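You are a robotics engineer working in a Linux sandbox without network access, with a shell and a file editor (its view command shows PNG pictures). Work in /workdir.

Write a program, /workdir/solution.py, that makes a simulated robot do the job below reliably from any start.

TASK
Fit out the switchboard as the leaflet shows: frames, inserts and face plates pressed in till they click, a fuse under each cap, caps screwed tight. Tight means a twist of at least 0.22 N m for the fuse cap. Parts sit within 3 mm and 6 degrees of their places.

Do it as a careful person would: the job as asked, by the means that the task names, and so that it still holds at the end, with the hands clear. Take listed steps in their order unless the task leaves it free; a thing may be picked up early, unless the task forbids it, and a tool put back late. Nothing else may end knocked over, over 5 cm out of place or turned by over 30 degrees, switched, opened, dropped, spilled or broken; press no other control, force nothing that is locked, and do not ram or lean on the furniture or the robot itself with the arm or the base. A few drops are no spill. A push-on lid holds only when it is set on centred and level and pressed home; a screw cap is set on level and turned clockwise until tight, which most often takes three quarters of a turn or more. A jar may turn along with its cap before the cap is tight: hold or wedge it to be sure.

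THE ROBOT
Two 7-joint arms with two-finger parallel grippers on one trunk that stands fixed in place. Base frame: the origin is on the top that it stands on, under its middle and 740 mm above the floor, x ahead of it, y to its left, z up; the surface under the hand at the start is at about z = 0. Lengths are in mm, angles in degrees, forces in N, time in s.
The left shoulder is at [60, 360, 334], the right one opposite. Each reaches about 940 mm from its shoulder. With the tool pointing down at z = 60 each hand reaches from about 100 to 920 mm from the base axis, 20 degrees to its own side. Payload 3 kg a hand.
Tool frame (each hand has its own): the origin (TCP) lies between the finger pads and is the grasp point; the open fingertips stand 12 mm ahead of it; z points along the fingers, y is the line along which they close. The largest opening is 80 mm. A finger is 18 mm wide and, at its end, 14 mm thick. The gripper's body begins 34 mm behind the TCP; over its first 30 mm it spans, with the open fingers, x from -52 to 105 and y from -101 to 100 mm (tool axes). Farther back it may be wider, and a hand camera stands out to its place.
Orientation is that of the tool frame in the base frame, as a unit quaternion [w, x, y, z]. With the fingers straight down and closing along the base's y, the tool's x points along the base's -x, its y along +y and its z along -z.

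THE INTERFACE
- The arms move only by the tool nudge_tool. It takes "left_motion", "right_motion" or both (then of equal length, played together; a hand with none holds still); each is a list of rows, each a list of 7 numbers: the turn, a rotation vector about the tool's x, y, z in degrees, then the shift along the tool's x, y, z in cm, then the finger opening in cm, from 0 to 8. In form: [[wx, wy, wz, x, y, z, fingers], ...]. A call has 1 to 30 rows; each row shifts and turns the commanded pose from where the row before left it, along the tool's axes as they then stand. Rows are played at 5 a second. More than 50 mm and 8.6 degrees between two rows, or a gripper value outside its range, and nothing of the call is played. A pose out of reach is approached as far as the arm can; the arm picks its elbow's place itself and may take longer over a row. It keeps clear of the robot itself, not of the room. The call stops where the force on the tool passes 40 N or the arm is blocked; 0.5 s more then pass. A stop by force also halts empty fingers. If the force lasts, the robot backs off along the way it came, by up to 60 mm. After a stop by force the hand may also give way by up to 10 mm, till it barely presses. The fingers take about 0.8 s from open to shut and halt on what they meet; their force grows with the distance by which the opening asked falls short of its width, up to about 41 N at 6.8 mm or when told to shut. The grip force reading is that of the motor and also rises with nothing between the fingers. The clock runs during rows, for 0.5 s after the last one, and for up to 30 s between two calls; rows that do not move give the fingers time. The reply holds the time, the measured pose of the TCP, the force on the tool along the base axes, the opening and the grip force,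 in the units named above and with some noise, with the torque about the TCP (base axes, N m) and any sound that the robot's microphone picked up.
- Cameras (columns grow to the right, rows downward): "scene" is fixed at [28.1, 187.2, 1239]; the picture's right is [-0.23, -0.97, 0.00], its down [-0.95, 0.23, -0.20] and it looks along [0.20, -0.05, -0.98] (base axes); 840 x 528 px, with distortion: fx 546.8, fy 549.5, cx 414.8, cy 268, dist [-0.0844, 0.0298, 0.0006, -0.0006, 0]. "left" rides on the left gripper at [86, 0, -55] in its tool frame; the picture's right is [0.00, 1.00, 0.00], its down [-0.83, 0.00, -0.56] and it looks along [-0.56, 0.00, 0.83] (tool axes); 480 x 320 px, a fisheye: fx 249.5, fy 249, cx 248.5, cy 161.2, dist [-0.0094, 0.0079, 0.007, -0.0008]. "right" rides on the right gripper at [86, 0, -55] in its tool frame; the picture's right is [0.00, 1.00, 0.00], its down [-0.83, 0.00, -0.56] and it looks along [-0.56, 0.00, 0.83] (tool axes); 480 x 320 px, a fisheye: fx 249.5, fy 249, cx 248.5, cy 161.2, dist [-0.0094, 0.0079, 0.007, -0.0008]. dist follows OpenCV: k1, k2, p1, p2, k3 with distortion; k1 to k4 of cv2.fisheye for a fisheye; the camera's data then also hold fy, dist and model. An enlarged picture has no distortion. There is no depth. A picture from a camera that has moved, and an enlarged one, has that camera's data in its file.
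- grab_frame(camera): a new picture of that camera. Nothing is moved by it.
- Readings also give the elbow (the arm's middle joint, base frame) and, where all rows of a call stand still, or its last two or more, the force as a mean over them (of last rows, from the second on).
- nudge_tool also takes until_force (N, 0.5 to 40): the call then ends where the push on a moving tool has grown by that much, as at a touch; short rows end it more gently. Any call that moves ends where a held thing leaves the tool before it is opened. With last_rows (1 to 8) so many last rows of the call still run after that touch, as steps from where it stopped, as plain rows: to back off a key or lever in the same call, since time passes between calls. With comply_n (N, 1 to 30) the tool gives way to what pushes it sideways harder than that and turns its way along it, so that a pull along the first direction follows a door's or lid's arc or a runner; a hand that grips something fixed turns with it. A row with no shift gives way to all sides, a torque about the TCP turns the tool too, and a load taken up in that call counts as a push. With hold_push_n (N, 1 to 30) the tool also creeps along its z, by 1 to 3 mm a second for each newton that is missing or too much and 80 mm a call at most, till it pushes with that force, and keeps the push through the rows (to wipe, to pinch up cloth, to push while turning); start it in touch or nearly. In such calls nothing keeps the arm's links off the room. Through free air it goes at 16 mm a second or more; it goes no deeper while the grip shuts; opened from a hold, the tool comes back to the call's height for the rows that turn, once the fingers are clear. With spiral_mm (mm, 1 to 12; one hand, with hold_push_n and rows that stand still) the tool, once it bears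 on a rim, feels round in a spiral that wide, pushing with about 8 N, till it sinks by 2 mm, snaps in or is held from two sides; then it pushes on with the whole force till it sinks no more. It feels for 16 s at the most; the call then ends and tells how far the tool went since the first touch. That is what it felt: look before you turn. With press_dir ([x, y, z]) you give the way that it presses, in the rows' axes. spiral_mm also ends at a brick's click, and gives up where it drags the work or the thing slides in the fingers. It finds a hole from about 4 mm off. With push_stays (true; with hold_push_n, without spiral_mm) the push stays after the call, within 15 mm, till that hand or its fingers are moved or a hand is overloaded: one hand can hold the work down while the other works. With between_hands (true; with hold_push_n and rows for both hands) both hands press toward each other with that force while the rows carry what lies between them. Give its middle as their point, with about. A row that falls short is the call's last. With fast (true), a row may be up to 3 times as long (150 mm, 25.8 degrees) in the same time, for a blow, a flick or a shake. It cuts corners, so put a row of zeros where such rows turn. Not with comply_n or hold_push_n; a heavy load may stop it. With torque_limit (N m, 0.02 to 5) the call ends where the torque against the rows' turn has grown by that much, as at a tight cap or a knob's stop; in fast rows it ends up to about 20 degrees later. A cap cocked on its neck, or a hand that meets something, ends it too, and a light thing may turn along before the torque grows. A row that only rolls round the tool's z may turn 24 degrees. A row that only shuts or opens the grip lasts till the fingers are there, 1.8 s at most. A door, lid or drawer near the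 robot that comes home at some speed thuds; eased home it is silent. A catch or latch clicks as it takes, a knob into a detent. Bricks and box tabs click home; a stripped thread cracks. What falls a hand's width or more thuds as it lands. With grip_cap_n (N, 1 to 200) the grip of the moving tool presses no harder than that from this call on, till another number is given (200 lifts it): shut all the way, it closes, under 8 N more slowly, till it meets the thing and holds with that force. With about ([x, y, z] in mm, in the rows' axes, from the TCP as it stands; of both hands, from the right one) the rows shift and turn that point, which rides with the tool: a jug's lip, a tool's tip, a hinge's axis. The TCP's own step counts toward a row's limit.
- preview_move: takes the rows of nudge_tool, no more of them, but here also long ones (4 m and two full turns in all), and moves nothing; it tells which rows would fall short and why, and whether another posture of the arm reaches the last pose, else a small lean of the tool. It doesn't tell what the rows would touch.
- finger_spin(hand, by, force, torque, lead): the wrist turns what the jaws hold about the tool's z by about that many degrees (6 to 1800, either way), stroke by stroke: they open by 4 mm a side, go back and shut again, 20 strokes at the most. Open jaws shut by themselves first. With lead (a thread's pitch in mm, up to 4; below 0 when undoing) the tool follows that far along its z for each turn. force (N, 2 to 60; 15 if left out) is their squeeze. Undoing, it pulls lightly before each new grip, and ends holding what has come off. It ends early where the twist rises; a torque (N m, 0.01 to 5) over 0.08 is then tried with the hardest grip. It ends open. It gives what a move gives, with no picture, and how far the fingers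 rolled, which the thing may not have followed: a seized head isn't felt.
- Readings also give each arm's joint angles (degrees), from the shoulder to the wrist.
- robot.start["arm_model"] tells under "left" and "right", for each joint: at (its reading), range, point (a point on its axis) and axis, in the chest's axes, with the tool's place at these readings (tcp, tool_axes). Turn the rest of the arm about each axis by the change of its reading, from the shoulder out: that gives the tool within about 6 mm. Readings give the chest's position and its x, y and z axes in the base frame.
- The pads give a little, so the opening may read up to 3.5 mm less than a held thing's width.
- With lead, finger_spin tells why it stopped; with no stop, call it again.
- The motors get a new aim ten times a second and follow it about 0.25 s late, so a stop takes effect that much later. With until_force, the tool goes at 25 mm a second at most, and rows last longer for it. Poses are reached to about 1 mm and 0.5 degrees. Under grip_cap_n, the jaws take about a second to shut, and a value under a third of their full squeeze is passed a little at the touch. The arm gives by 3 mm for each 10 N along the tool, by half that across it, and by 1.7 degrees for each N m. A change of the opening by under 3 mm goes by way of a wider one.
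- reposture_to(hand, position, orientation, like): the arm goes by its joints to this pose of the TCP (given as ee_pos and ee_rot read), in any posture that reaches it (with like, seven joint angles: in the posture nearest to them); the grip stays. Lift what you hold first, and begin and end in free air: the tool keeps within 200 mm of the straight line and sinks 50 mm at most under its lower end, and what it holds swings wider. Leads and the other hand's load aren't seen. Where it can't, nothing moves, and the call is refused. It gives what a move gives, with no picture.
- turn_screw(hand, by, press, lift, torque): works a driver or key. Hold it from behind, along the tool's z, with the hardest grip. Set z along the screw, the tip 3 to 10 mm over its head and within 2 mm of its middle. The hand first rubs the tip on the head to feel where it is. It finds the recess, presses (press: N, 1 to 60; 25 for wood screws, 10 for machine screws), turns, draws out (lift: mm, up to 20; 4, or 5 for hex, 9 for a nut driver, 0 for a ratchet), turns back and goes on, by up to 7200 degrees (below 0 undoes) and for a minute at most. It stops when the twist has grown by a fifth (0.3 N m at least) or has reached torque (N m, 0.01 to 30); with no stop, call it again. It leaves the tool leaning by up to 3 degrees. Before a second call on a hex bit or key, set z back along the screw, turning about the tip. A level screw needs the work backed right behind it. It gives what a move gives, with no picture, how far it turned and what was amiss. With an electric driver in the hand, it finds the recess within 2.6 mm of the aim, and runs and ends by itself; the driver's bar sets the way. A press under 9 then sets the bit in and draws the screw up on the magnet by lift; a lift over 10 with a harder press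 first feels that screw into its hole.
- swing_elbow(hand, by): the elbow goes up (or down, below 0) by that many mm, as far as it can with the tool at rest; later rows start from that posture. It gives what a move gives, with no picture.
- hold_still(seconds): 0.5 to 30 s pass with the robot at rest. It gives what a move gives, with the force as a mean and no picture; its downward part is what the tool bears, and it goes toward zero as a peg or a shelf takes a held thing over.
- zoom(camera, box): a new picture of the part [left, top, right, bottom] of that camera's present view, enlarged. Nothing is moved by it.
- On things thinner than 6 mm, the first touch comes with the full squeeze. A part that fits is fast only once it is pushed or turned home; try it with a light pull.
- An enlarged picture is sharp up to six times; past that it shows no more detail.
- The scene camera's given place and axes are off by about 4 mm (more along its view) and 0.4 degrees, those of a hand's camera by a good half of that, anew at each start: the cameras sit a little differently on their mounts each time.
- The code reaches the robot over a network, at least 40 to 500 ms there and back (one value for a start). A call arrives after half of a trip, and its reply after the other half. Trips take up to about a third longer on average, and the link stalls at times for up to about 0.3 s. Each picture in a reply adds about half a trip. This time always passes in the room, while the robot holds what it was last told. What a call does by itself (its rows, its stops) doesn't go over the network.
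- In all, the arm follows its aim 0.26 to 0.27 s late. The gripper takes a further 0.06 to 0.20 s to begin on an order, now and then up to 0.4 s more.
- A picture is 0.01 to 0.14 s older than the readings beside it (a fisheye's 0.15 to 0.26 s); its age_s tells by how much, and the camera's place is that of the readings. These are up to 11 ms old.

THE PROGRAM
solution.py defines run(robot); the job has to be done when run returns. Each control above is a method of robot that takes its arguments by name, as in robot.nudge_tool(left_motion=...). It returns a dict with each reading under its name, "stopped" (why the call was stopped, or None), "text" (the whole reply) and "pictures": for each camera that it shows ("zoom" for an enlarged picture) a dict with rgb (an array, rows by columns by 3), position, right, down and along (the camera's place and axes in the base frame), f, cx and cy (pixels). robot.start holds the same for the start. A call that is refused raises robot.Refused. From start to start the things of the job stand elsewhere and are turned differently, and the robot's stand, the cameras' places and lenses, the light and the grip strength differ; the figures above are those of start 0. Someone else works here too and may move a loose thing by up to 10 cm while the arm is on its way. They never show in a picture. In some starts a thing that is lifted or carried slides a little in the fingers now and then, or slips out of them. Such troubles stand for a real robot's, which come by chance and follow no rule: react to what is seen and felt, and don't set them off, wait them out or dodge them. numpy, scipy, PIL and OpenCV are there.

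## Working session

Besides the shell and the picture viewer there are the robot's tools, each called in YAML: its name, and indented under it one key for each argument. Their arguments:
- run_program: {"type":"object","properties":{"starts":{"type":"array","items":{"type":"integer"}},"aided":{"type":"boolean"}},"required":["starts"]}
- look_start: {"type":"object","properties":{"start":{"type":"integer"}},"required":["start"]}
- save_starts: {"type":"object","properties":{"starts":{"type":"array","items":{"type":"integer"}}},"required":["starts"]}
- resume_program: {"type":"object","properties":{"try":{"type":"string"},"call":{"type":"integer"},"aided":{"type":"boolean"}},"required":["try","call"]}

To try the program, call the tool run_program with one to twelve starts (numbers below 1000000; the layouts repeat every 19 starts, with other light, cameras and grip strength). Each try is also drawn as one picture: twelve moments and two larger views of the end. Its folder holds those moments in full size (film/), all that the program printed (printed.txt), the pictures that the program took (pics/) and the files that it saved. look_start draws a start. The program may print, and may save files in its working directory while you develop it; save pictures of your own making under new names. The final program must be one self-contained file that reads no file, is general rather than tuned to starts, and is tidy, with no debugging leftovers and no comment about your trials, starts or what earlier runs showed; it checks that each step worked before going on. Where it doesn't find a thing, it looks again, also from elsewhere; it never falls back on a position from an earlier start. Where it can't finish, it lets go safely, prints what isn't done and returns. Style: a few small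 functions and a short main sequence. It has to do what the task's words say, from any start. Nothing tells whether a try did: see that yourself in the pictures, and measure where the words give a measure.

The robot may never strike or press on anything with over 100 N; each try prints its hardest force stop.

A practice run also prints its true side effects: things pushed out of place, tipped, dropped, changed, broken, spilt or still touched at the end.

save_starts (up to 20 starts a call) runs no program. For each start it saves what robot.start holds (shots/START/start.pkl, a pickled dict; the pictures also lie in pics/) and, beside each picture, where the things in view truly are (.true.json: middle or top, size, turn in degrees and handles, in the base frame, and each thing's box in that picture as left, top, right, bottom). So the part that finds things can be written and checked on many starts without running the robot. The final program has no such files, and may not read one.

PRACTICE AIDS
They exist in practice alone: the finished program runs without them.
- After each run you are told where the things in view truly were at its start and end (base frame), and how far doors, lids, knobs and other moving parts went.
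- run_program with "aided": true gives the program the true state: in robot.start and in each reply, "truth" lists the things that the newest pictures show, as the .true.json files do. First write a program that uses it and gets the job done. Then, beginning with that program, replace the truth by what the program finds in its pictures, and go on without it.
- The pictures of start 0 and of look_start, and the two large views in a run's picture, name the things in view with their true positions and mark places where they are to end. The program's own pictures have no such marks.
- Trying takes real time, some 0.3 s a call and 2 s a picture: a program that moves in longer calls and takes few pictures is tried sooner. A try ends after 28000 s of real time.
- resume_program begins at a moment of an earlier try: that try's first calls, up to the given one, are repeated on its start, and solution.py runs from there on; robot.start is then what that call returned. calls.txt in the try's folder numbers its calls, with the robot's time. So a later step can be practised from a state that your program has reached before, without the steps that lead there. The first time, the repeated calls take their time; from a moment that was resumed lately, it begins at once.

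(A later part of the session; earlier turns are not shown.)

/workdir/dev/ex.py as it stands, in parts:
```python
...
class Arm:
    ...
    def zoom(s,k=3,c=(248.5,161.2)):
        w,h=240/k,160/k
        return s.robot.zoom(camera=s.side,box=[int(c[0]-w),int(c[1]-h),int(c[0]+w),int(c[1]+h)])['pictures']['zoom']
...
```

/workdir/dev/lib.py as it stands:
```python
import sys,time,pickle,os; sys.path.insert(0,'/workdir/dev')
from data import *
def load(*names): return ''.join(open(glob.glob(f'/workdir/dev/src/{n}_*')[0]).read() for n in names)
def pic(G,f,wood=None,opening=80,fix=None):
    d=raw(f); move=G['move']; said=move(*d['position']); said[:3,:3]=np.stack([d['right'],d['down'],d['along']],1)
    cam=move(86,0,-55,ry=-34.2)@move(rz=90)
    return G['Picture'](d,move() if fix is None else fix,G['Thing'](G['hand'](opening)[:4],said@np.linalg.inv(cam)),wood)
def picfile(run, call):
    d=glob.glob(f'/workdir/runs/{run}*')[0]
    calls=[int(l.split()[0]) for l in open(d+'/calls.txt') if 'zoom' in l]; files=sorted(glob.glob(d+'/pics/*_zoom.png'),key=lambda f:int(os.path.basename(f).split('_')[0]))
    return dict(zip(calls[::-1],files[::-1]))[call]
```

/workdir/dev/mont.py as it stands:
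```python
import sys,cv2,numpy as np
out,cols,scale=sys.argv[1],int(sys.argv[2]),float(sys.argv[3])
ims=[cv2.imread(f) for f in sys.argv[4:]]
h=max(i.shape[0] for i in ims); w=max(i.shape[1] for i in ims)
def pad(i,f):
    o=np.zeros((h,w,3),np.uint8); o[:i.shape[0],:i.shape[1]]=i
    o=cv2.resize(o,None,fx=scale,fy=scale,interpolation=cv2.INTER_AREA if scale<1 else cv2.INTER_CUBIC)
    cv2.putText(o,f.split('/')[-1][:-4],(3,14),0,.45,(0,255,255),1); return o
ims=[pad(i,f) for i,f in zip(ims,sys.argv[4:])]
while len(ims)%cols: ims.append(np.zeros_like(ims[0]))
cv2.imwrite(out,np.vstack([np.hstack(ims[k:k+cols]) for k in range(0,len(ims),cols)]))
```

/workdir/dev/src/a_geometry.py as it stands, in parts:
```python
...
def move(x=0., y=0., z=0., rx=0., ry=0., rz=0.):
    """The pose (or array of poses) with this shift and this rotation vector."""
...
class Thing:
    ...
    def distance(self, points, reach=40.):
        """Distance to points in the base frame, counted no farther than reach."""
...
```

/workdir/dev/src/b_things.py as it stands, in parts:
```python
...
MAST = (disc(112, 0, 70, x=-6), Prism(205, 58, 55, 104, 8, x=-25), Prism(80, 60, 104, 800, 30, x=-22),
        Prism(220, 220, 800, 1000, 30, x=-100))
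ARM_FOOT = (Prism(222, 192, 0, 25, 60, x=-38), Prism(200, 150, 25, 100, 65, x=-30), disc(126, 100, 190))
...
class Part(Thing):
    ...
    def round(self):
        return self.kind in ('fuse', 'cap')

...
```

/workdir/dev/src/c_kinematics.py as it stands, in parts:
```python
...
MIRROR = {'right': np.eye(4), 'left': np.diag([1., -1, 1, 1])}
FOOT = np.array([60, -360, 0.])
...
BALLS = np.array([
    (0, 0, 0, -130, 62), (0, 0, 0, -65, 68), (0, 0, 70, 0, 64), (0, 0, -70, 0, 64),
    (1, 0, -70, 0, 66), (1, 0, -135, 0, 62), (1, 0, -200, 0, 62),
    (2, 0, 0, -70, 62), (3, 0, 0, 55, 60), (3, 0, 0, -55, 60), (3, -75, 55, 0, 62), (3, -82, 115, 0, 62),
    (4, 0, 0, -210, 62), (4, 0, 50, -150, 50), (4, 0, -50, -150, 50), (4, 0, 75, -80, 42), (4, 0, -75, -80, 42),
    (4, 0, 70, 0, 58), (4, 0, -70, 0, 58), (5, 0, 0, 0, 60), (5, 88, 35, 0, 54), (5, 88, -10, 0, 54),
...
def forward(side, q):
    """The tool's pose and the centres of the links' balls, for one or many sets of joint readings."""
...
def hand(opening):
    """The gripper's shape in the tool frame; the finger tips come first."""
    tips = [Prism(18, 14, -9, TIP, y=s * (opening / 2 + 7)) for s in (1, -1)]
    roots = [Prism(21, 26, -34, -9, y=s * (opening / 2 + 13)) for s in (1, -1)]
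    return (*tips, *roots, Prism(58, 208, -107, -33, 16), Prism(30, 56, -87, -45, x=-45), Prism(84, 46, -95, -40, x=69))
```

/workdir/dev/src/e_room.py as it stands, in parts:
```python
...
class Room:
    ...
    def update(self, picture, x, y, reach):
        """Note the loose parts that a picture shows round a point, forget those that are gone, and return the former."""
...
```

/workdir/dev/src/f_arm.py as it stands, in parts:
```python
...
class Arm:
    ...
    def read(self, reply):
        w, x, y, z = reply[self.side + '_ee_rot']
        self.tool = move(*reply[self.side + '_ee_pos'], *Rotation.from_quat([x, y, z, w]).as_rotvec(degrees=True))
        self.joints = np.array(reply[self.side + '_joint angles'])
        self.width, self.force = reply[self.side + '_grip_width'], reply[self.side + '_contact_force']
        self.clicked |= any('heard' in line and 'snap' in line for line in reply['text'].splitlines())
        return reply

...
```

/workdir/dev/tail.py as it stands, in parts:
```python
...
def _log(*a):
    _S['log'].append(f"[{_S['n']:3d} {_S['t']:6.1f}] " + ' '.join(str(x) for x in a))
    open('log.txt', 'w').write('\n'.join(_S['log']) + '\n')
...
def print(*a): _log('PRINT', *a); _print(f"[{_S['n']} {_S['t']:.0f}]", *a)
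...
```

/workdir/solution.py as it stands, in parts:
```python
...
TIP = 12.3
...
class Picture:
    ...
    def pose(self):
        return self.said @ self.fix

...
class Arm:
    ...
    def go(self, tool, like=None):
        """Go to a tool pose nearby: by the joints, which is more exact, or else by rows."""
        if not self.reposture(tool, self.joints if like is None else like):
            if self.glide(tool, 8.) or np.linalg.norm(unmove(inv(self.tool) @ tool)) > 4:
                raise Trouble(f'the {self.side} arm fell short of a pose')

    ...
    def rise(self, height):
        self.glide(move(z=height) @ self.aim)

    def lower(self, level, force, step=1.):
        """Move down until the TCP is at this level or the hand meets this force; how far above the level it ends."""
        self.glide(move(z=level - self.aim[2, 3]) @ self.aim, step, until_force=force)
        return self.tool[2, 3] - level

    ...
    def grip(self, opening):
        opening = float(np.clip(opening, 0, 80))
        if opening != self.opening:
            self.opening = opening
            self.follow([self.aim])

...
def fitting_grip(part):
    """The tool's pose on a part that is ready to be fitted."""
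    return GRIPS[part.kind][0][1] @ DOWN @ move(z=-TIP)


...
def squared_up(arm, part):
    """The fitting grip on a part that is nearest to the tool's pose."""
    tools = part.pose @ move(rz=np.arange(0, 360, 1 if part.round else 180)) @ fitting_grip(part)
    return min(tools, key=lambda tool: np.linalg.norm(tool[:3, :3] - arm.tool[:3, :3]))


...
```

```bash
cd /workdir; cat > /tmp/a.py <<'E'
from lib import *
import re
G={}; exec(load('a','b','c'),G); globals().update(G)
def gaps(side,q,dz=0):
    tool,balls=forward(side,np.array(q)); other='left' if side=='right' else 'right'
    tool=move(z=-dz)@tool
    th=[Thing(ARM_FOOT,MIRROR[s]@move(*FOOT)) for s in (side,other)]+[Thing(MAST)]
    r=[t.distance(Thing(h,tool).points,200.).min() for t in th for h in (hand(40)[:4],hand(40)[4:])]
    lg=[(t.distance(balls,200.)-BALLS[:,4])[4:].min() for t in th]
    return np.array(r+lg).round(),tool[:3,3].round()
num=lambda s:[float(x) for x in re.findall(r'-?\d+\.?\d*',s)]
seen=set()
print('own fing/body, other fing/body, mast fing/body, links own/other/mast')
for f in sorted(glob.glob('runs/0[23]*/log.txt')):
    L=open(f).read().split('\n')
    for i,l in enumerate(L):
        if 'REFUSED' in l and 'array' in l:
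            m=re.findall(r'\[([^\[\]]*)\]',l); q=num(m[-2]); p=num(m[-1])
            if len(q)!=7: continue
            side=min(('left','right'),key=lambda s:np.linalg.norm(forward(s,np.array(q))[0][:3,3]-p))
            key=tuple(np.round(np.array(p)/20))
            if key in seen: continue
            seen.add(key); print('REF',f[5:16],side[0],*gaps(side,q),np.round(q), l.split('reposture_to')[1][:22])
        elif '  grasp' in l:
            side=l.split('grasp')[1].split()[0]; q=num(l.split('[')[-1]); hv=float(l.split('hover')[1].split()[0])
            nxt=' '.join(L[i+1:i+5])
            if 'PRINT' in nxt or 'REFUSED' in nxt: continue
            g,p=gaps(side,q,hv); key=tuple(np.round(p/20))+(1,)
            if g.min()<36 and key not in seen: seen.add(key); print('ok ',f[5:16],side[0],g,p)
E
dev/py /tmp/a.py | sed -E 's/\.( |\])/\1/g; s/ +/ /g'
```

```text
own fing/body, other fing/body, mast fing/body, links own/other/mast
REF 023_start2/ l [200 138 200 200 200 200 134 134 134] [340 229 120] [ -1 -14 32 172 20 21 12] it found no way there
REF 023_start2/ l [200 130 200 200 200 200 128 134 134] [342 228 82] [-10 -2 37 171 8 10 20] it found no way there
REF 024_start2/ l [200 154 200 200 200 200 134 134 134] [349 351 222] [ -6 -32 12 165 0 57 3] it found no way there
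REF 024_start2/ l [200 154 200 200 200 200 134 134 134] [349 351 222] [ -6 -32 12 165 0 57 3] it found no way there
ok 025_start2/ l [191 136 200 200 54 2 134 134 37] [139 33 12]
REF 027_start2/ l [104 46 200 200 200 200 67 134 134] [280 372 72] [ -5 14 33 164 116 -23 -179] it found no way there
ok 027_start2/ r [200 200 155 99 50 6 134 134 30] [131 69 13]
ok 027_start2/ r [200 200 200 150 112 28 134 134 42] [210 45 25]
ok 028_start1/ r [200 200 190 135 75 25 134 134 30] [162 41 14]
ok 028_start5/ r [200 200 116 75 70 22 132 115 30] [111 108 25]
ok 028_start5/ r [200 200 97 71 131 71 134 107 30] [162 164 22]
REF 028_start5/ l [200 200 45 27 200 174 134 63 80] [ 174 -273 79] [ 60 36 19 115 -3 20 -40] it found no way there
REF 028_start5/ l [200 200 46 28 200 176 134 65 87] [ 177 -273 81] [ 57 36 21 114 -7 20 -36] it found no way there
REF 028_start5/ l [200 200 30 19 200 159 129 65 81] [ 178 -270 27] [ 58 43 19 112 -10 15 -36] it found no way there
ok 028_start8/ r [200 200 173 135 75 34 134 134 27] [174 73 21]
ok 028_start8/ r [200 135 200 200 55 4 134 134 54] [177 -45 24]
ok 028_start8/ r [200 200 87 66 140 71 134 100 33] [162 172 21]
ok 035_start8/ l [200 200 152 99 29 4 134 113 30] [ 84 -64 33]
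ok 035_start8/ l [200 200 92 65 115 61 134 96 34] [ 167 -160 30]
ok 035_start8/ l [200 200 102 79 104 47 134 109 33] [ 160 -151 21]
ok 036_start42 r [200 200 60 21 200 200 99 51 123] [234 383 12]
REF 036_start42 r [200 200 68 12 159 106 134 40 35] [165 199 70] [ 75 28 4 123 -4 29 60] it found no way there
ok 036_start44 r [200 200 148 104 81 31 134 134 29] [149 84 25]
ok 036_start44 l [200 200 127 80 65 15 134 122 29] [117 -96 23]
ok 036_start44 r [200 142 200 200 81 24 134 134 70] [203 -45 16]
ok 036_start44 r [200 197 200 168 28 6 134 134 32] [141 31 37]
ok 036_start46 r [200 200 136 98 91 56 134 134 27] [155 122 13]
ok 036_start47 l [200 182 200 180 54 16 134 134 32] [159 9 12]
ok 036_start47 r [200 200 27 18 142 86 134 67 35] [108 220 18]
REF 036_start47 r [200 200 200 200 200 200 134 134 134] [ 461 -384 96] [ 12 8 -25 156 -71 2 44] it found no way there
REF 036_start47 l [200 200 76 25 200 152 134 49 80] [ 220 -245 79] [ 61 35 15 110 -14 37 49] it found no way there
ok 036_start48 r [200 200 134 83 56 32 134 128 28] [138 92 23]
ok 036_start48 l [200 200 67 31 103 74 134 60 25] [ 120 -157 23]
ok 036_start48 r [185 130 200 200 69 19 134 134 52] [156 -44 10]
ok 036_start49 l [ 28 32 200 200 200 200 127 134 134] [117 499 19]
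REF 036_start51 r [200 200 72 14 200 200 118 36 134] [245 315 70] [ 43 55 40 87 -41 53 22] it found no way there
REF 036_start52 l [200 200 200 167 200 200 113 134 134] [ 400 -347 72] [ 40 60 34 89 35 -1 103] it found no way there
ok 036_start52 r [200 200 180 138 83 25 134 134 29] [183 97 26]
REF 036_start52 r [200 200 200 200 200 200 134 134 134] [ 560 -345 70] [ 4 21 -2 137 2 22 1] it found no way there
```

```bash
cd /workdir; dev/log 036_start43 400 433 | head -24; echo; dev/log 036_start44 770 804 "  look|no clear" | cut -c1-230; echo; dev/log 036_start41 0 40 "xxx"; ls runs/036_start41/*.jpg | xargs -n1 basename | tr '\n' ' '
```

```text
400 STEP blank [315.6 157. 39.]
402 found blank [172.6 -275. 0. 0. 0. 63.6] score 0.64 [-0.34 -0.05 -0.67 0.01 nan]
402 grasp left cost 20 w 45 57 STAGE z [-0.12 -0.23 -0.97] hover 55 [60. 36. 19. 115. -3. 19. -40.]
404 REFUSED reposture_to it found no way there; nothing moved [array([0.5, -19.9, -0.4, 99.9, -0.2, 85.1, 0.1])] [59.74 35.96 18.97 114.84 -2.97 19.49 -39.5] [173.98 -272.18 78.88]
405 REFUSED reposture_to it found no way there; nothing moved [array([29.2, 8. , 10.1, 107.4, -1.8, 52.3, -19.6])] [59.74 35.96 18.97 114.84 -2.97 19.49 -39.5] [173.98 -272.18 78.88]
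406 REFUSED reposture_to it found no way there; nothing moved [array([44.3, 22. , 14.8, 111.1, -3. , 36.1, -29.])] [59.74 35.96 18.97 114.84 -2.97 19.49 -39.5] [173.98 -272.18 78.88]
407 REFUSED reposture_to it found no way there; nothing moved [array([51.4, 29.1, 17.5, 113. , -3.8, 27.6, -33.7])] [59.74 35.96 18.97 114.84 -2.97 19.49 -39.5] [173.98 -272.18 78.88]
409 measure blank [0.53 0.34 -0. 0. -0. 0.46] sup 0.67
409 colour [-0.31 -0.03 -0.2 0.04 0.17]
409 PRINT what looked like a blank is a switch; trying again
433 PRINT no clear way for the right arm; trying again
433 PRINT no clear way for the right arm; trying again
433 PRINT no clear way for the right arm; trying again
433 PRINT no clear way for the right arm; trying again
433 PRINT no clear way for the right arm; trying again
433 PRINT no clear way for the right arm; trying again
433 PRINT no clear way for the right arm; trying again
433 PRINT no clear way for the right arm; trying again
433 PRINT no clear way for the right arm; trying again
433 PRINT no clear way for the right arm; trying again
433 PRINT no clear way for the right arm; trying again
433 PRINT no clear way for the right arm; trying again
433 PRINT no clear way for the right arm; trying again
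433 PRINT Stopped: the blank could not be fitted. Not fitted: blank, plate, plate, plate, fuse, fuse, cap, cap.

770 nudge_ r rel [-0.1 1.2 6.3] F [-0.4, -0.2, 0.6] w 41.0 
771 repost r rel [-0.2 0.1 6.4] F [-0.3, -0.8, 0.3] w 41.0 
772 finger r by=1800 rel [-0.4 0.8 0.5] F [0.7, 1.1, -0.2] w 51.1 fingers rolled: 1040.0 strokes: 7
773 finger r by=1800 rel [-0.7 -0.2 1.1] F [0.1, 0.0, 0.1] w 50.9 the twist at the wrist rose to the fingers rolled: 194.0 strokes: 4
774 STEP cap [302.5 63. 34.]
776 found cap [405.5 -257.9 0. 0. 0. 0.] score 0.69 [0.1 0.27 -0.36 -0.01 nan]
776 grasp right cost 3 w 34 46 ready z [0. 0. -1.] hover 55 [18. 4. -2. 163. 1. 13. 46.]
779 measure cap [0.01 0.65 0. 0. -0. 0.] sup 0.62
781 nudge_ r until_=5 [405.9, -257.8, 25.2] F [-0.1, 0.3, -0.1] w 45.8 
787 measure cap [0.64 -0.61 0. 0.01 -0.03 -0.01] sup 0.65
787 seat [-0.27 0.07 0.01 0.02 0.01 0.36] level 58.6
789 nudge_ r until_=5 rel [0.1 0.4 15.1] F [-1.0, -0.5, -0.3] w 32.8 
790 repost r rel [0.1 0.3 14.] F [0.2, -0.6, -0.2] w 32.8 
791 repost r rel [0.2 0.7 12.1] F [-0.6, -0.5, 4.4] w 32.8 
792 nudge_ r spiral=3 rel [-0.4 1.2 6.1] F [-0.2, 0.1, 0.2] w 32.7 row 5: it sank and bears again, or went: [-0.6, 0.7, -5.9]
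793 nudge_ r until_=8 rel [-0.3 1.2 6.1] F [-0.3, 0.8, 0.6] w 32.7 row 4: F changed by as much as was
794 nudge_ r rel [-0.3 1.2 6.1] F [-0.9, -0.8, -0.7] w 40.9 
795 repost r rel [0.2 -0.3 5.9] F [0.1, -0.2, -0.6] w 40.9 
796 finger r by=1800 rel [-0.8 0.4 0.8] F [0.7, 0.3, 0.1] w 50.6 fingers rolled: 1040.0 strokes: 7
797 finger r by=1800 rel [-1.7 -0.1 5.8] F [0.7, 0.0, 0.4] w 50.3 fingers rolled: 541.0 strokes: 6
798 finger r by=1800 rel [-1.1 0.6 4.8] F [-0.8, 0.0, -0.4] w 50.9 the twist at the wrist rose to the fingers rolled: 22.0 strokes: 2
799 finger r by=-1440 rel [-0.5 0.7 10.2] F [-0.1, -0.2, 0.7] w 50.7 fingers rolled: -791.0 strokes: 6
800 nudge_ r rel [-0.5 0.7 10.2] F [0.7, -0.1, 0.6] w 40.5 
801 nudge_ r until_=6 rel [-1. 0.7 9.3] F [0.7, 0.3, -0.2] w 40.5 right hand out of reach, approached as far as the arm can: row 6 (row 6: joint 7 at its end (1 is at the shoulder); short by
802 nudge_ r rel [-0.5 0.7 9.5] F [1.6, -0.5, 0.0] w 32.7 
802 PRINT the cap does not hold; trying again
803 nudge_ r rel [0.4 0.3 21.9] F [0.5, -3.0, 6.1] w 0.1 row 3: F passed its limit at 40 N 
804 nudge_ r rel [0.3 0.4 22.] F [0.1, -1.1, 0.6] w 14.1 
804 PRINT the cap slipped out of the fingers; trying again
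804 PRINT Stopped: the cap could not be fitted. Not fitted: cap.

8 look 130 750 [130. 749. 489.]
10 look 500 750 [501. 749. 490.]
12 look 500 417 [500. 414. 490.]
14 look 130 417 [249. 416. 475.]
17 look 130 -250 [129. -251. 490.]
19 look 500 -250 [500. -250. 490.]
22 look 500 83 [500. 84. 490.]
24 look 130 83 [129. 83. 490.]
38 calibrated right [0.75 -1.36 -0.14 0.21 -0.17 0.19] [289.43 292.12 0. -0. 0. -0.24]
38 PRINT Stopped: the left camera cannot make out the board. Not fitted: black frame, grey frame, green frame, socket, socket, socket, switch, pilot lamp, switch, blank, bell push, blank, pl
o024_1_board.jpg o027_2_board.jpg o029_3_board.jpg o034_4_board.jpg o036_5_board.jpg o038_6_board.jpg 
```

```bash
cd /workdir; for r in 036_start44 036_start46 036_start48 035_start1 035_start4 035_start8; do echo == $r; grep -B1 "finger " runs/$r/log.txt | sed -E 's/ +/ /g' | cut -c1-200; done; ls runs/036_start44/film
```

```text
== 036_start44
[771 1578.8] repost r rel [-0.2 0.1 6.4] F [-0.3, -0.8, 0.3] w 41.0 
[772 1643.8] finger r by=1800 rel [-0.4 0.8 0.5] F [0.7, 1.1, -0.2] w 51.1 fingers rolled: 1040.0 strokes: 7
[773 1682.2] finger r by=1800 rel [-0.7 -0.2 1.1] F [0.1, 0.0, 0.1] w 50.9 the twist at the wrist rose to the fingers rolled: 194.0 strokes: 4
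--
[795 1719.5] repost r rel [ 0.2 -0.3 5.9] F [0.1, -0.2, -0.6] w 40.9 
[796 1785.7] finger r by=1800 rel [-0.8 0.4 0.8] F [0.7, 0.3, 0.1] w 50.6 fingers rolled: 1040.0 strokes: 7
[797 1846.7] finger r by=1800 rel [-1.7 -0.1 5.8] F [0.7, 0.0, 0.4] w 50.3 fingers rolled: 541.0 strokes: 6
[798 1870.7] finger r by=1800 rel [-1.1 0.6 4.8] F [-0.8, 0.0, -0.4] w 50.9 the twist at the wrist rose to the fingers rolled: 22.0 strokes: 2
[799 1933.0] finger r by=-1440 rel [-0.5 0.7 10.2] F [-0.1, -0.2, 0.7] w 50.7 fingers rolled: -791.0 strokes: 6
== 036_start46
[723 1448.2] repost l rel [0.2 0.4 7.2] F [0.2, -0.7, -0.3] w 41.3 
[724 1516.6] finger l by=1800 rel [-0.2 -1.5 2.6] F [0.2, 0.4, -0.4] w 51.4 fingers rolled: 1060.0 strokes: 7
[725 1541.5] finger l by=1800 rel [-0.1 -1. 2.3] F [-1.2, 0.1, 0.4] w 51.7 the twist at the wrist rose to the fingers rolled: 31.0 strokes: 2
--
[748 1582.7] repost l rel [-0. 0. 5.6] F [0.3, 0.9, -0.7] w 40.9 
[749 1650.5] finger l by=1800 rel [ 0.3 -0.9 0.7] F [0.6, -0.7, -0.1] w 51.1 fingers rolled: 1050.0 strokes: 7
[750 1678.2] finger l by=1800 rel [-3. -2.1 1.1] F [-0.5, -0.2, -0.2] w 33.5 F passed its limit at 40 N (the re fingers rolled: 100.0 strokes: 3
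[751 1692.7] finger l by=1800 rel [-2.6 -0.9 1.3] F [0.1, 0.1, 0.1] w 52.2 the twist at the wrist rose to the fingers rolled: 2.0 strokes: 2
== 036_start48
[710 1370.2] repost r rel [ 0.5 -0.1 6.1] F [0.1, 0.1, 0.3] w 41.1 
[711 1437.0] finger r by=1800 rel [-0.8 -0.4 1. ] F [0.3, 0.7, 0.3] w 51.3 fingers rolled: 1040.0 strokes: 7
[712 1478.4] finger r by=1800 rel [-0.7 -0. 1.4] F [1.0, -0.2, 0.1] w 51.9 the twist at the wrist rose to the fingers rolled: 251.0 strokes: 4
--
[735 1528.2] repost r rel [0.1 0.2 5.9] F [-0.3, 0.0, -0.3] w 41.3 
[736 1595.9] finger r by=1800 rel [-0.1 -0.4 -1. ] F [-1.3, -1.1, 0.1] w 52.1 fingers rolled: 1110.0 strokes: 7
[737 1618.8] finger r by=1800 rel [-0.4 0.4 -1.1] F [0.5, -0.3, 0.3] w 51.1 the twist at the wrist rose to the fingers rolled: 1.0 strokes: 2
== 035_start1
[252 448.7] nudge_ r until_=8 rel [-0.3 0.7 5.3] F [0.4, 0.0, -2.9] w 33.1 row 6: F changed by as much as was
[253 513.2] finger r by=1800 rel [-0.4 0.1 -0.3] F [0.4, -1.3, -0.2] w 51.1 fingers rolled: 1060.0 strokes: 7
[254 549.1] finger r by=1800 rel [-0.4 0. -0.3] F [0.8, 0.7, 0.0] w 51.2 the twist at the wrist rose to the fingers rolled: 111.0 strokes: 4
--
[274 581.1] nudge_ l until_=8 rel [0.9 1.1 6.4] F [0.1, 0.9, 2.5] w 33.0 row 2: F changed by as much as was
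[275 646.1] finger l by=1800 rel [ 1. -0.7 5.2] F [-0.2, -0.6, 0.4] w 52.0 fingers rolled: 1080.0 strokes: 7
[276 667.5] finger l by=1800 rel [ 0.5 -0.5 4.5] F [1.0, 0.3, 0.1] w 51.1 the twist at the wrist rose to the fingers rolled: 1.0 strokes: 2
== 035_start4
[118 200.2] nudge_ r until_=8 rel [-1.4 -1.7 5.9] F [-0.8, -2.5, 0.6] w 33.4 row 3: F changed by as much as was
[119 265.5] finger r by=1800 rel [-1.1 -1.1 0.5] F [-0.1, 0.0, 0.0] w 51.5 fingers rolled: 1090.0 strokes: 7
[120 286.5] finger r by=1800 rel [-1.5 -1.3 0.5] F [0.1, -0.1, 0.1] w 51.5 the twist at the wrist rose to the fingers rolled: 1.0 strokes: 2
== 035_start8
[177 353.9] nudge_ l until_=8 rel [-0.9 -1.6 6.5] F [0.0, 0.1, 1.1] w 32.7 row 4: F changed by as much as was
[178 420.8] finger l by=1800 rel [-0.3 -0.4 10.3] F [0.2, 0.7, -0.1] w 50.2 fingers rolled: 1040.0 strokes: 7
[179 451.5] finger l by=1800 rel [-7.7 -6.3 18.1] F [-0.3, -0.3, 0.2] w 0.0 the grip shut on nothing fingers rolled: 140.0 strokes: 2
[180 453.9] finger l by=1800 rel [-7.7 -6.3 18.1] F [0.5, -0.9, 0.8] w 0.0 the jaws are shut, and hold nothin fingers rolled: 0.0 strokes: 0
00_0s.png
01_56s.png
02_95s.png
03_182s.png
04_299s.png
05_461s.png
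06_632s.png
07_870s.png
08_1080s.png
09_1330s.png
10_1555s.png
11_1980s.png
```

View /workdir/runs/036_start46/film.png

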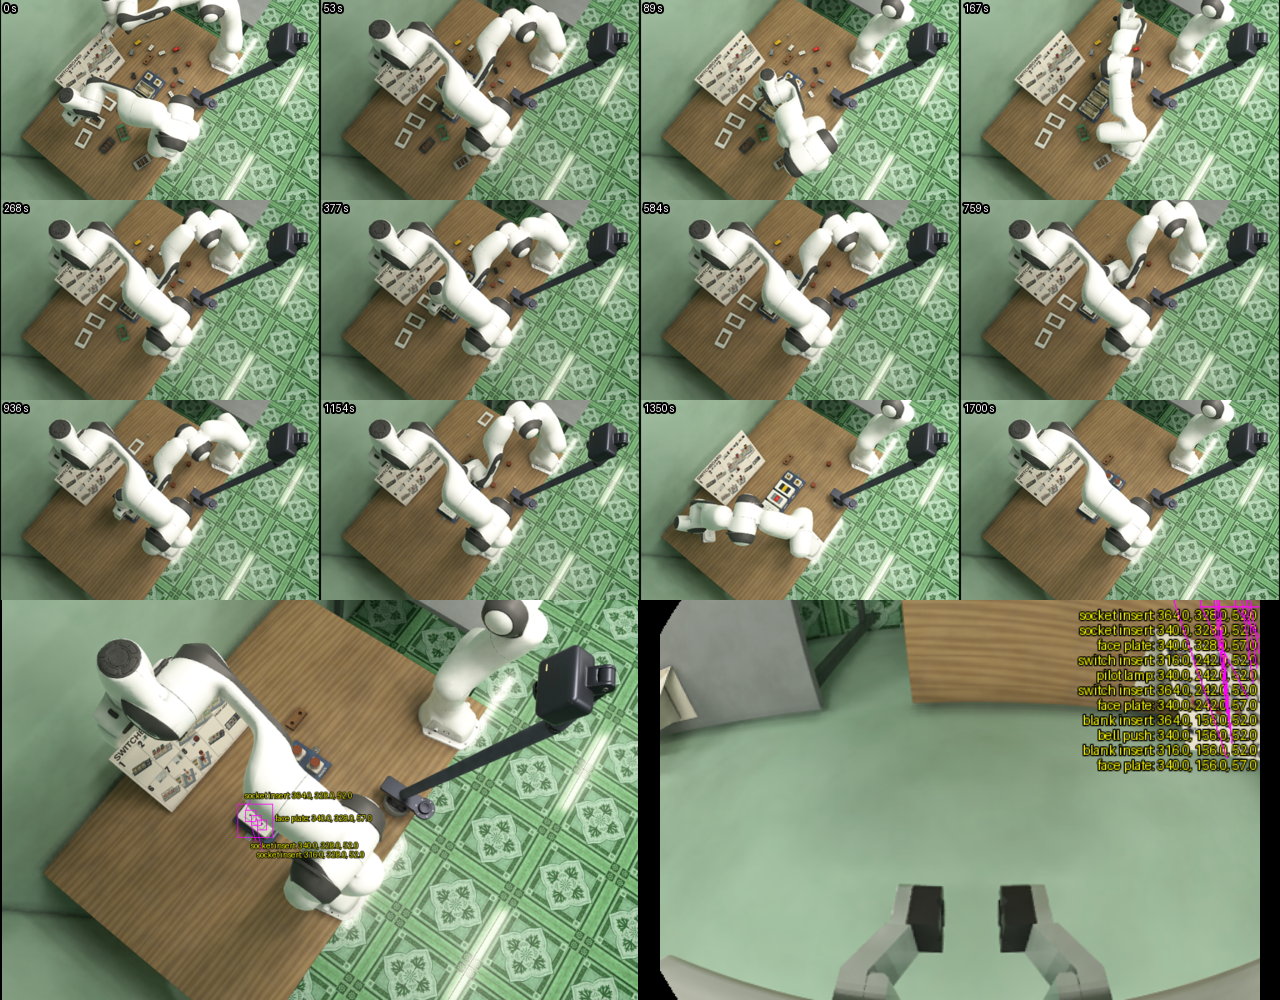

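```bash
cd /workdir; cat dev/exphead.py; cat > /tmp/e.py <<'E'
STEPS = STEPS[15:]
def _truth(arm, cap, tag):
    tool = arm.tool
    arm.rise(45)
    r = arm.robot.zoom(camera=arm.side, box=[150, 100, 350, 320])
    _log('TRUTH', tag, [(t['name'], t.get('centre'), t.get('yaw'), t.get('tilt'), {k: v for k, v in t.items() if k not in ('name','centre','yaw','tilt','size','box')}) for t in r['truth'] if 'cap' in t['name'] and np.linalg.norm(np.array(t['centre'])[:2] - cap.pose[:2, 3]) < 30])
    top = move(z=30 + TIP - fitting_grip(cap)[2, 3]) @ squared_up(arm, cap)
    w = arm.opening; arm.grip(10); arm.go(move(z=12) @ top); _log('TOUCH', round(arm.lower(top[2, 3] - 3, 3, 1.) - 3, 2)); arm.rise(10); arm.grip(46)
    arm.go(move(z=20) @ squared_up(arm, cap)); arm.go(move(z=3) @ squared_up(arm, cap))
_N = [0]
def screw_tight(arm, cap, height):
    _truth(arm, cap, 'set on'); _N[0] += 1
    for by in ([180] * 4 + [360] * 3 if _N[0] == 1 else [1800] * 3):
        reply = arm.read(arm.robot.finger_spin(hand=arm.side, by=by, force=20, torque=.32, lead=2.))
        arm.opening, arm.aim = arm.width, arm.tool
        _log('STOPPED', reply['stopped'])
        _truth(arm, cap, by)
        if reply['stopped']: break
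    if _N[0] == 2:
        for tq in (.45, .6, .9, 1.3):
            reply = arm.read(arm.robot.finger_spin(hand=arm.side, by=180, force=20, torque=tq, lead=2.))
            arm.opening, arm.aim = arm.width, arm.tool
            _log('STOPPED', tq, reply['stopped'])
            _truth(arm, cap, tq)
    return True
E
cat dev/src/[a-i]_*.py dev/tail.py /tmp/e.py > solution.py; python -c "import solution"
```

```text
def setup(robot):
    robot = _Robot(robot); room = Room()
    left, right = arms = Arm(robot, 'left', room), Arm(robot, 'right', room)
    left.other, right.other = right, left
    survey(arms, room); _S['skip'] = 0
    return robot, room, arms
```

run_program:
  starts: [4,8]
  aided: true

```text
start 4: the program ran to its end; ended at 706 s after 301 calls; force stops 0; side effects: none; picture: runs/037_start4/film.png
truly, at the start (base frame, mm): cartridge fuse middle [451.0, -87.0, 18.0], turned -139.0 degrees; cartridge fuse middle [454.0, -18.0, 18.0], turned 71.0 degrees; black mounting frame middle [341.0, 191.0, 7.0], turned -157.0 degrees; socket insert middle [423.0, -537.0, 13.0], turned -77.0 degrees; socket insert middle [102.0, -202.0, 13.0], turned 0.0 degrees; socket insert middle [485.0, -249.0, 13.0], turned -140.0 degrees; face plate middle [527.0, 130.0, 5.0], turned -83.0 degrees; grey mounting frame middle [238.0, 385.0, 7.0], turned -130.0 degrees; switch insert middle [368.0, -631.0, 13.0], turned -129.0 degrees; pilot lamp middle [249.0, -311.0, 13.0], turned -164.0 degrees; switch insert middle [301.0, -628.0, 13.0], turned -46.0 degrees; face plate middle [465.0, 231.0, 5.0], turned -90.0 degrees; green mounting frame middle [162.0, 197.0, 7.0], turned 23.0 degrees; blank insert middle [570.0, -549.0, 13.0],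 turned -102.0 degrees; bell push middle [152.0, -479.0, 13.0], turned -123.0 degrees; blank insert middle [512.0, -137.0, 13.0], turned 39.0 degrees
truly, at the end (base frame, mm): cartridge fuse middle [378.0, -237.0, 42.0], turned -94.0 degrees; cartridge fuse middle [302.0, -236.0, 42.0], turned 115.0 degrees; black mounting frame middle [341.0, 191.0, 7.0], turned -157.0 degrees; socket insert middle [423.0, -537.0, 13.0], turned -77.0 degrees; socket insert middle [102.0, -202.0, 13.0], turned 0.0 degrees; socket insert middle [485.0, -249.0, 13.0], turned -140.0 degrees; face plate middle [527.0, 130.0, 5.0], turned -83.0 degrees; grey mounting frame middle [238.0, 385.0, 7.0], turned -130.0 degrees; switch insert middle [368.0, -631.0, 13.0], turned -129.0 degrees; pilot lamp middle [249.0, -311.0, 13.0], turned -164.0 degrees; switch insert middle [301.0, -628.0, 13.0], turned -46.0 degrees; face plate middle [465.0, 231.0, 5.0], turned -90.0 degrees; green mounting frame middle [162.0, 197.0, 7.0], turned 23.0 degrees; blank insert middle [570.0, -549.0, 13.0], turned -102.0 degrees; bell push middle [152.0, -479.0, 13.0], turned -123.0 degrees; blank insert middle [512.0, -137.0, 13.0], turned 39.0 degrees
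fitted 4 calls 301 sim 705.6 real 425 cpu 47

start 8: the program ran to its end; ended at 866 s after 330 calls; force stops 0; side effects: none; picture: runs/037_start8/film.png
truly, at the start (base frame, mm): cartridge fuse middle [78.0, -58.0, 18.0], turned 87.0 degrees; cartridge fuse middle [578.0, -195.0, 18.0], turned -81.0 degrees; black mounting frame middle [320.0, 596.0, 7.0], turned -5.0 degrees; socket insert middle [181.0, 75.0, 13.0], turned 157.0 degrees; socket insert middle [411.0, -140.0, 13.0], turned -120.0 degrees; socket insert middle [500.0, -127.0, 13.0], turned -91.0 degrees; face plate middle [502.0, 374.0, 5.0], turned -87.0 degrees; grey mounting frame middle [73.0, 545.0, 7.0], turned -20.0 degrees; switch insert middle [591.0, -17.0, 13.0], turned -71.0 degrees; pilot lamp middle [347.0, -226.0, 13.0], turned 60.0 degrees; switch insert middle [179.0, -46.0, 13.0], turned -175.0 degrees; face plate middle [487.0, 518.0, 5.0], turned -80.0 degrees; green mounting frame middle [288.0, 471.0, 7.0], turned 59.0 degrees; blank insert middle [468.0, 116.0, 13.0], turned 140.0 degrees; bell push middle [604.0, -106.0, 13.0], turned -103.0 degrees; blank insert middle [254.0, -87.0, 13.0], turned -36.0 degrees
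truly, at the end (base frame, mm): cartridge fuse middle [440.0, 126.0, 6.0], turned -161.0 degrees; black mounting frame middle [320.0, 596.0, 7.0], turned -5.0 degrees; socket insert middle [181.0, 75.0, 13.0], turned 157.0 degrees; socket insert middle [411.0, -140.0, 13.0], turned -120.0 degrees; socket insert middle [500.0, -127.0, 13.0], turned -91.0 degrees; face plate middle [502.0, 374.0, 5.0], turned -87.0 degrees; grey mounting frame middle [73.0, 545.0, 7.0], turned -20.0 degrees; switch insert middle [591.0, -17.0, 13.0], turned -71.0 degrees; pilot lamp middle [347.0, -226.0, 13.0], turned 60.0 degrees; switch insert middle [179.0, -46.0, 13.0], turned -175.0 degrees; face plate middle [487.0, 518.0, 5.0], turned -80.0 degrees; green mounting frame middle [288.0, 471.0, 7.0], turned 59.0 degrees; blank insert middle [469.0, 117.0, 13.0], turned 138.0 degrees; bell push middle [604.0, -106.0, 13.0], turned -103.0 degrees; blank insert middle [254.0, -87.0, 13.0], turned -36.0 degrees; face plate middle [475.0, 653.0, 5.0], turned -170.0 degrees
[135 285] something is in the way of the left hand; trying again
fitted 4 calls 330 sim 865.4 real 492 cpu 51
```

```bash
cd /workdir; for r in 037_start4 037_start8; do echo == $r; grep -E "TRUTH|TOUCH|STOPPED|finger |STEP|heard" runs/$r/log.txt | sed -E "s/ +/ /g; s/'fuse cap', //; s/'foot_top_z': //; s/F \[[^]]*\]//; s/fingers rolled/roll/" | cut -c1-170; done; dev/log 037_start8 56 150 "xxx" | head -70
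```

```text
== 037_start4
[ 55 96.6] STEP fuse [ 379. -235.2 24. ]
[ 76 139.1] STEP fuse [ 303. -235.4 24. ]
[ 98 170.7] STEP cap [ 379. -235.2 34. ]
[124 208.0] TRUTH set on []
[127 212.4] TOUCH 6.02
[132 224.8] finger r by=180 rel [-0.3 -0.3 1.8]  w 51.4 roll: 180.0 strokes: 2
[132 224.8] STOPPED None
[134 226.2] TRUTH 180 []
[137 231.3] TOUCH 5.02
[142 258.5] finger r by=180 rel [-0.6 -0.3 1.9]  w 51.4 roll: 180.0 strokes: 3
[142 258.5] STOPPED None
[144 259.7] TRUTH 180 []
[147 265.1] TOUCH 3.92
[152 292.7] finger r by=180 rel [-0.5 -1.3 2.1]  w 51.6 roll: 180.0 strokes: 3
[152 292.7] STOPPED None
[154 293.9] TRUTH 180 []
[157 299.3] TOUCH 3.02
[162 326.5] finger r by=180 rel [-0.6 -0.9 2. ]  w 51.4 roll: 180.0 strokes: 3
[162 326.5] STOPPED None
[164 327.7] TRUTH 180 []
[167 333.1] TOUCH 2.02
[172 365.2] finger r by=360 rel [-0. 0.5 1.4]  w 51.3 roll: 360.0 strokes: 3
[172 365.2] STOPPED None
[174 366.5] TRUTH 360 []
[177 372.7] TOUCH -0.08
[182 397.8] finger r by=360 rel [-0.3 -0.4 2.7]  w 50.9 the twist at the wrist rose to the roll: 21.0 strokes: 2
[182 397.8] STOPPED the twist at the wrist rose to the torque asked for
[184 399.1] TRUTH 360 []
[187 406.1] TOUCH 0.02
[192 411.7] STEP cap [ 303. -235.4 34. ]
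[232 476.4] TRUTH set on []
[235 480.7] TOUCH 6.01
[240 548.3] finger l by=1800 rel [-1.7 -2. -2.2]  w 51.0 roll: 1080.0 strokes: 7
[240 548.3] STOPPED None
[242 549.5] TRUTH 1800 []
[245 555.6] TOUCH 0.11
[250 580.4] finger l by=1800 rel [-0.7 -0.7 3.2]  w 50.8 the twist at the wrist rose to the roll: 11.0 strokes: 2
[250 580.4] STOPPED the twist at the wrist rose to the torque asked for
[252 581.6] TRUTH 1800 []
[255 587.6] TOUCH -0.09
[260 603.0] finger l by=180 rel [-0.3 -0.4 3.6]  w 51.0 the twist at the wrist rose to the roll: 1.0 strokes: 2
[260 603.0] STOPPED 0.45 the twist at the wrist rose to the torque asked for
[262 604.2] TRUTH 0.45 []
[265 610.6] TOUCH 0.01
[270 632.6] finger l by=180 rel [-1.4 -1.6 4.9]  w 50.0 roll: 180.0 strokes: 3
[270 632.6] STOPPED 0.6 None
[272 633.8] TRUTH 0.6 []
[275 639.8] TOUCH -0.09
[280 662.2] finger l by=180 rel [-1.5 -2. 4.5]  w 51.1 roll: 180.0 strokes: 3
[280 662.2] STOPPED 0.9 None
[282 663.4] TRUTH 0.9 []
[285 669.2] TOUCH 0.01
[290 691.0] finger l by=180 rel [-0. -0.1 4.9]  w 51.5 roll: 180.0 strokes: 3
[290 691.0] STOPPED 1.3 None
[292 692.1] TRUTH 1.3 []
[295 698.1] TOUCH -0.09
== 037_start8
[ 52 106.7] STEP fuse [377.3 64.2 24. ]
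[ 98 210.7] STEP fuse [301.3 64.1 24. ]
[119 257.0] STEP cap [377.3 64.2 34. ]
[169 341.0] TRUTH set on []
[172 346.7] TOUCH 5.89
[177 370.1] finger l by=180 rel [ 0.9 -0.5 1.7]  w 51.1 roll: 180.0 strokes: 3
[177 370.1] STOPPED None
[179 371.6] TRUTH 180 []
[182 377.7] TOUCH 4.89
[187 401.3] finger l by=180 rel [ 1. -0.4 1.7]  w 51.2 roll: 180.0 strokes: 3
[187 401.3] STOPPED None
[189 402.8] TRUTH 180 []
[192 408.8] TOUCH 3.99
[197 432.5] finger l by=180 rel [ 0.5 -0.8 1.6]  w 51.0 roll: 180.0 strokes: 3
[197 432.5] STOPPED None
[199 433.9] TRUTH 180 []
[202 440.6] TOUCH 2.99
[207 464.1] finger l by=180 rel [ 1.1 -0.5 2.2]  w 50.8 roll: 180.0 strokes: 3
[207 464.1] STOPPED None
[209 465.5] TRUTH 180 []
[212 472.2] TOUCH 1.99
[217 507.2] finger l by=360 rel [ 0.7 -0.5 1.1]  w 50.8 roll: 360.0 strokes: 4
[217 507.2] STOPPED None
[219 508.7] TRUTH 360 []
[222 515.6] TOUCH 0.09
[227 533.3] finger l by=360 rel [ 0.8 -0.7 2.4]  w 51.3 the twist at the wrist rose to the roll: 1.0 strokes: 2
[227 533.3] STOPPED the twist at the wrist rose to the torque asked for
[229 534.8] TRUTH 360 []
[232 542.1] TOUCH -0.01
[237 548.4] STEP cap [301.3 64.1 34. ]
[261 587.5] TRUTH set on []
[264 593.3] TOUCH 6.0
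[269 664.3] finger l by=1800 rel [ 0.6 -0.5 -2.5]  w 51.3 roll: 1050.0 strokes: 7
[269 664.3] STOPPED None
[271 665.8] TRUTH 1800 []
[274 672.8] TOUCH 0.1
[279 702.8] finger l by=1800 rel [ 0.4 -0.5 2.5]  w 51.3 the twist at the wrist rose to the roll: 62.0 strokes: 2
[279 702.8] STOPPED the twist at the wrist rose to the torque asked for
[281 704.3] TRUTH 1800 []
[284 711.3] TOUCH -0.1
[289 745.9] finger l by=180 rel [ 0.1 -1.4 4.1]  w 51.4 roll: 180.0 strokes: 4
[289 745.9] STOPPED 0.45 None
[291 747.5] TRUTH 0.45 []
[294 755.4] TOUCH -0.2
[299 781.1] finger l by=180 rel [ 0.8 -0.3 4.1]  w 51.6 roll: 180.0 strokes: 3
[299 781.1] STOPPED 0.6 None
[301 782.5] TRUTH 0.6 []
[304 789.8] TOUCH -0.1
[309 814.0] finger l by=180 rel [1.5 0.9 4.6]  w 51.5 roll: 180.0 strokes: 3
[309 814.0] STOPPED 0.9 None
[311 815.4] TRUTH 0.9 []
[314 822.8] TOUCH 0.1
[319 845.9] finger l by=180 rel [ 0.1 -1.6 4.4]  w 51.5 roll: 180.0 strokes: 3
[319 845.9] STOPPED 1.3 None
[321 847.4] TRUTH 1.3 []
[324 855.2] TOUCH -0.0
57 look 78 -57 [77. -59. 352.]
57 found fuse [77. -58.3 0. 0. 0. 0.] score 0.82 [-0.32 -0.01 0.51 0.48 nan]
57 grasp left cost 22 w 12 24 STAGE z [-0.35 0.35 -0.87] hover 55 [46. 22. 34. 134. 6. 53. -149.]
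63 measure fuse [1.32 -0.87 -0. 0. 0. 0.] sup 0.75
65 nudge_ l until_=5 [85.3, -67.9, 34.9] F [-0.2, 0.3, -0.8] w 23.9 
71 measure fuse [-0.74 0.49 0. -0.02 0. 0.02] sup 0.66
73 nudge_ l until_=4 [351.9, 758.0, 40.3] F [-0.3, 0.5, 0.6] w 10.5 
74 nudge_ l until_=3 [352.9, 757.8, 34.1] F [0.1, -0.3, 0.7] w 10.5 row 7: F changed by as much as was
76 set down [360.4 765.1 0.1 -0. -0.2 -90.2]
79 look 578 -195 [577. -193. 352.]
79 found fuse [577. -196. 0. 0. 0. 0.] score 0.83 [-0.25 -0.06 0.49 0.64 nan]
79 grasp left cost 3 w 12 24 ready z [0. -0. -1.] hover 55 [44. 56. 4. 69. -4. 56. -131.]
82 measure fuse [1.29 0.59 -0. 0. 0. -0.] sup 0.71
84 nudge_ l until_=5 [578.2, -195.6, 36.6] F [-0.5, 0.4, -0.1] w 23.6 
91 measure fuse [-2.11 -0.34 0. -0. 0. 0.01] sup 0.47
91 measure fuse [-0.01 -0.23 -1.66 0. -0.85 0.] sup 0.45
91 measure fuse [9.06 -0.51 10.77 0. -4.64 -0.21] sup 0.54
91 seat [-0.09 0.45 0.03 0.04 0.04 0.27] level 69.7
93 nudge_ l until_=5 rel [0.4 -0.1 24.8] F [-0.2, 0.1, -0.1] w 11.2 
94 repost l rel [0.4 -0.2 24.9] F [0.0, -0.2, -0.5] w 11.2 
95 repost l rel [0.2 -0.3 19.6] F [-0.3, -0.5, -0.8] w 11.2 
96 nudge_ l until_=8 rel [-0.4 -0.3 12.] F [-1.0, -0.4, 1.3] w 11.2 row 8: F changed by as much as was
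97 nudge_ l rel [-0.4 -0.2 12.] F [0.0, -0.1, -0.5] w 18.9 
98 STEP fuse [301.3 64.1 24.]
100 look 360 765 [359. 763. 352.]
100 found fuse [360.3 765.1 0. 0. 0. 0.] score 0.82 [-0.23 -0.09 0.51 0.62 nan]
100 grasp left cost 3 w 12 24 ready z [0. 0. -1.] hover 55 [-45. 18. -8. 136. 6. 26. -118.]
103 measure fuse [-0.98 1.41 -0. -0. -0. -0.] sup 0.70
105 nudge_ l until_=5 [359.8, 766.0, 37.4] F [-0.3, 0.8, 0.3] w 23.9 
111 measure fuse [-3.22 -0.24 0. 0. 0. 0.01] sup 0.45
111 measure fuse [0.02 -0. -1.31 0. 4.61 -0.] sup 0.52
111 seat [-0.25 0.27 0.02 0.01 -0. -0.13] level 58.6
113 nudge_ l until_=5 rel [0.2 -0.3 24.4] F [-0.9, -0.4, 0.6] w 10.9 
114 repost l rel [-0.5 0.1 24.6] F [-0.4, -0.9, -0.2] w 10.9 
115 repost l rel [0.2 -0.4 22.6] F [-0.9, 2.2, 7.2] w 10.9 
116 nudge_ l spiral=3 rel [1.1 2.5 0.8] F [-0.1, 1.0, 1.7] w 11.0 row 5: it sank and bears again, or went: [0.9, 2.9, -21.9]
117 nudge_ l until_=8 rel [1.2 2.4 0.8] F [-0.5, 0.0, 0.4] w 11.0 row 3: F changed by as much as was
118 nudge_ l rel [1.2 2.4 0.7] F [-0.4, 0.8, 0.1] w 19.0 
119 STEP cap [377.3 64.2 34.]
121 look 207 12 [204. 11. 352.]
121 found cap [206. 10.7 0. 0. 0. 0.] score 0.78 [0.15 0.26 -0.19 -0.01 nan]
121 grasp left cost 3 w 34 46 ready z [0. -0. -1.] hover 55 [53. 7. 12. 159. -6. 14. -94.]
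125 measure cap [0.47 0.89 0. -0. -0. 0.] sup 0.71
127 nudge_ l until_=5 [206.2, 11.7, 25.8] F [0.0, 0.4, -0.8] w 46.0 
133 measure cap [0.19 -0.57 0. -0.01 -0.02 -0.] sup 0.67
133 seat [0.53 0.16 -0.01 0.02 -0.01 0.27] level 58.6
135 nudge_ l until_=5 rel [1.4 0.5 21.2] F [0.2, 0.4, 0.2] w 33.3 row 5: F changed by as much as was
135 PRINT something is in the way of the left hand; trying again
137 repost l rel [-17.7 -140.1 21.2] F [0.1, 0.1, -0.4] w 33.3 
138 measure cap [1.63 -0.66 0. -0.02 -0.01 -0.02] sup 0.63
139 repost l rel [-18. -139.8 6.4] F [0.2, -0.3, -0.3] w 33.3 
140 nudge_ l until_=4 rel [-18.5 -139.3 -28.4] F [0.7, -0.1, -0.5] w 33.3 
141 nudge_ l until_=3 rel [-16.5 -139.7 -33.9] F [0.4, -1.2, 0.1] w 33.3 row 7: F changed by as much as was
142 nudge_ l rel [-16.6 -139.7 -34.] F [0.7, 0.4, -0.9] w 41.2 
143 nudge_ l rel [-16.4 -140.1 20.4] F [0.6, 0.3, -0.1] w 41.2 
143 set down [361.1 -75.1 0.1 -0.2 0.2 90.2]
145 look 361 -75 [360. -73. 352.]
148 look 208 -184 [206. -185. 352.]
148 found cap [208. -184.3 0. 0. 0. 0.] score 0.76 [0.24 0.28 -0.41 0.01 nan]
148 grasp left cost 3 w 34 46 ready z [0. -0. -1.] hover 55 [65. 27. 9. 124. -8. 30. -100.]
```

```bash
cd /workdir; ls runs/037_start8/o091* runs/037_start8/o111*; python dev/mont.py /tmp/m.png 3 0.5 $(ls runs/037_start8/o091*fuse* | sed -n '1p;3p') $(ls runs/037_start8/o111*fuse* | sed -n '1p')
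```

```text
runs/037_start8/o091_14_fuse.jpg
runs/037_start8/o091_15_fuse.jpg
runs/037_start8/o091_16_fuse.jpg
runs/037_start8/o091_17_seat.jpg
runs/037_start8/o111_19_fuse.jpg
runs/037_start8/o111_20_fuse.jpg
runs/037_start8/o111_21_seat.jpg
```

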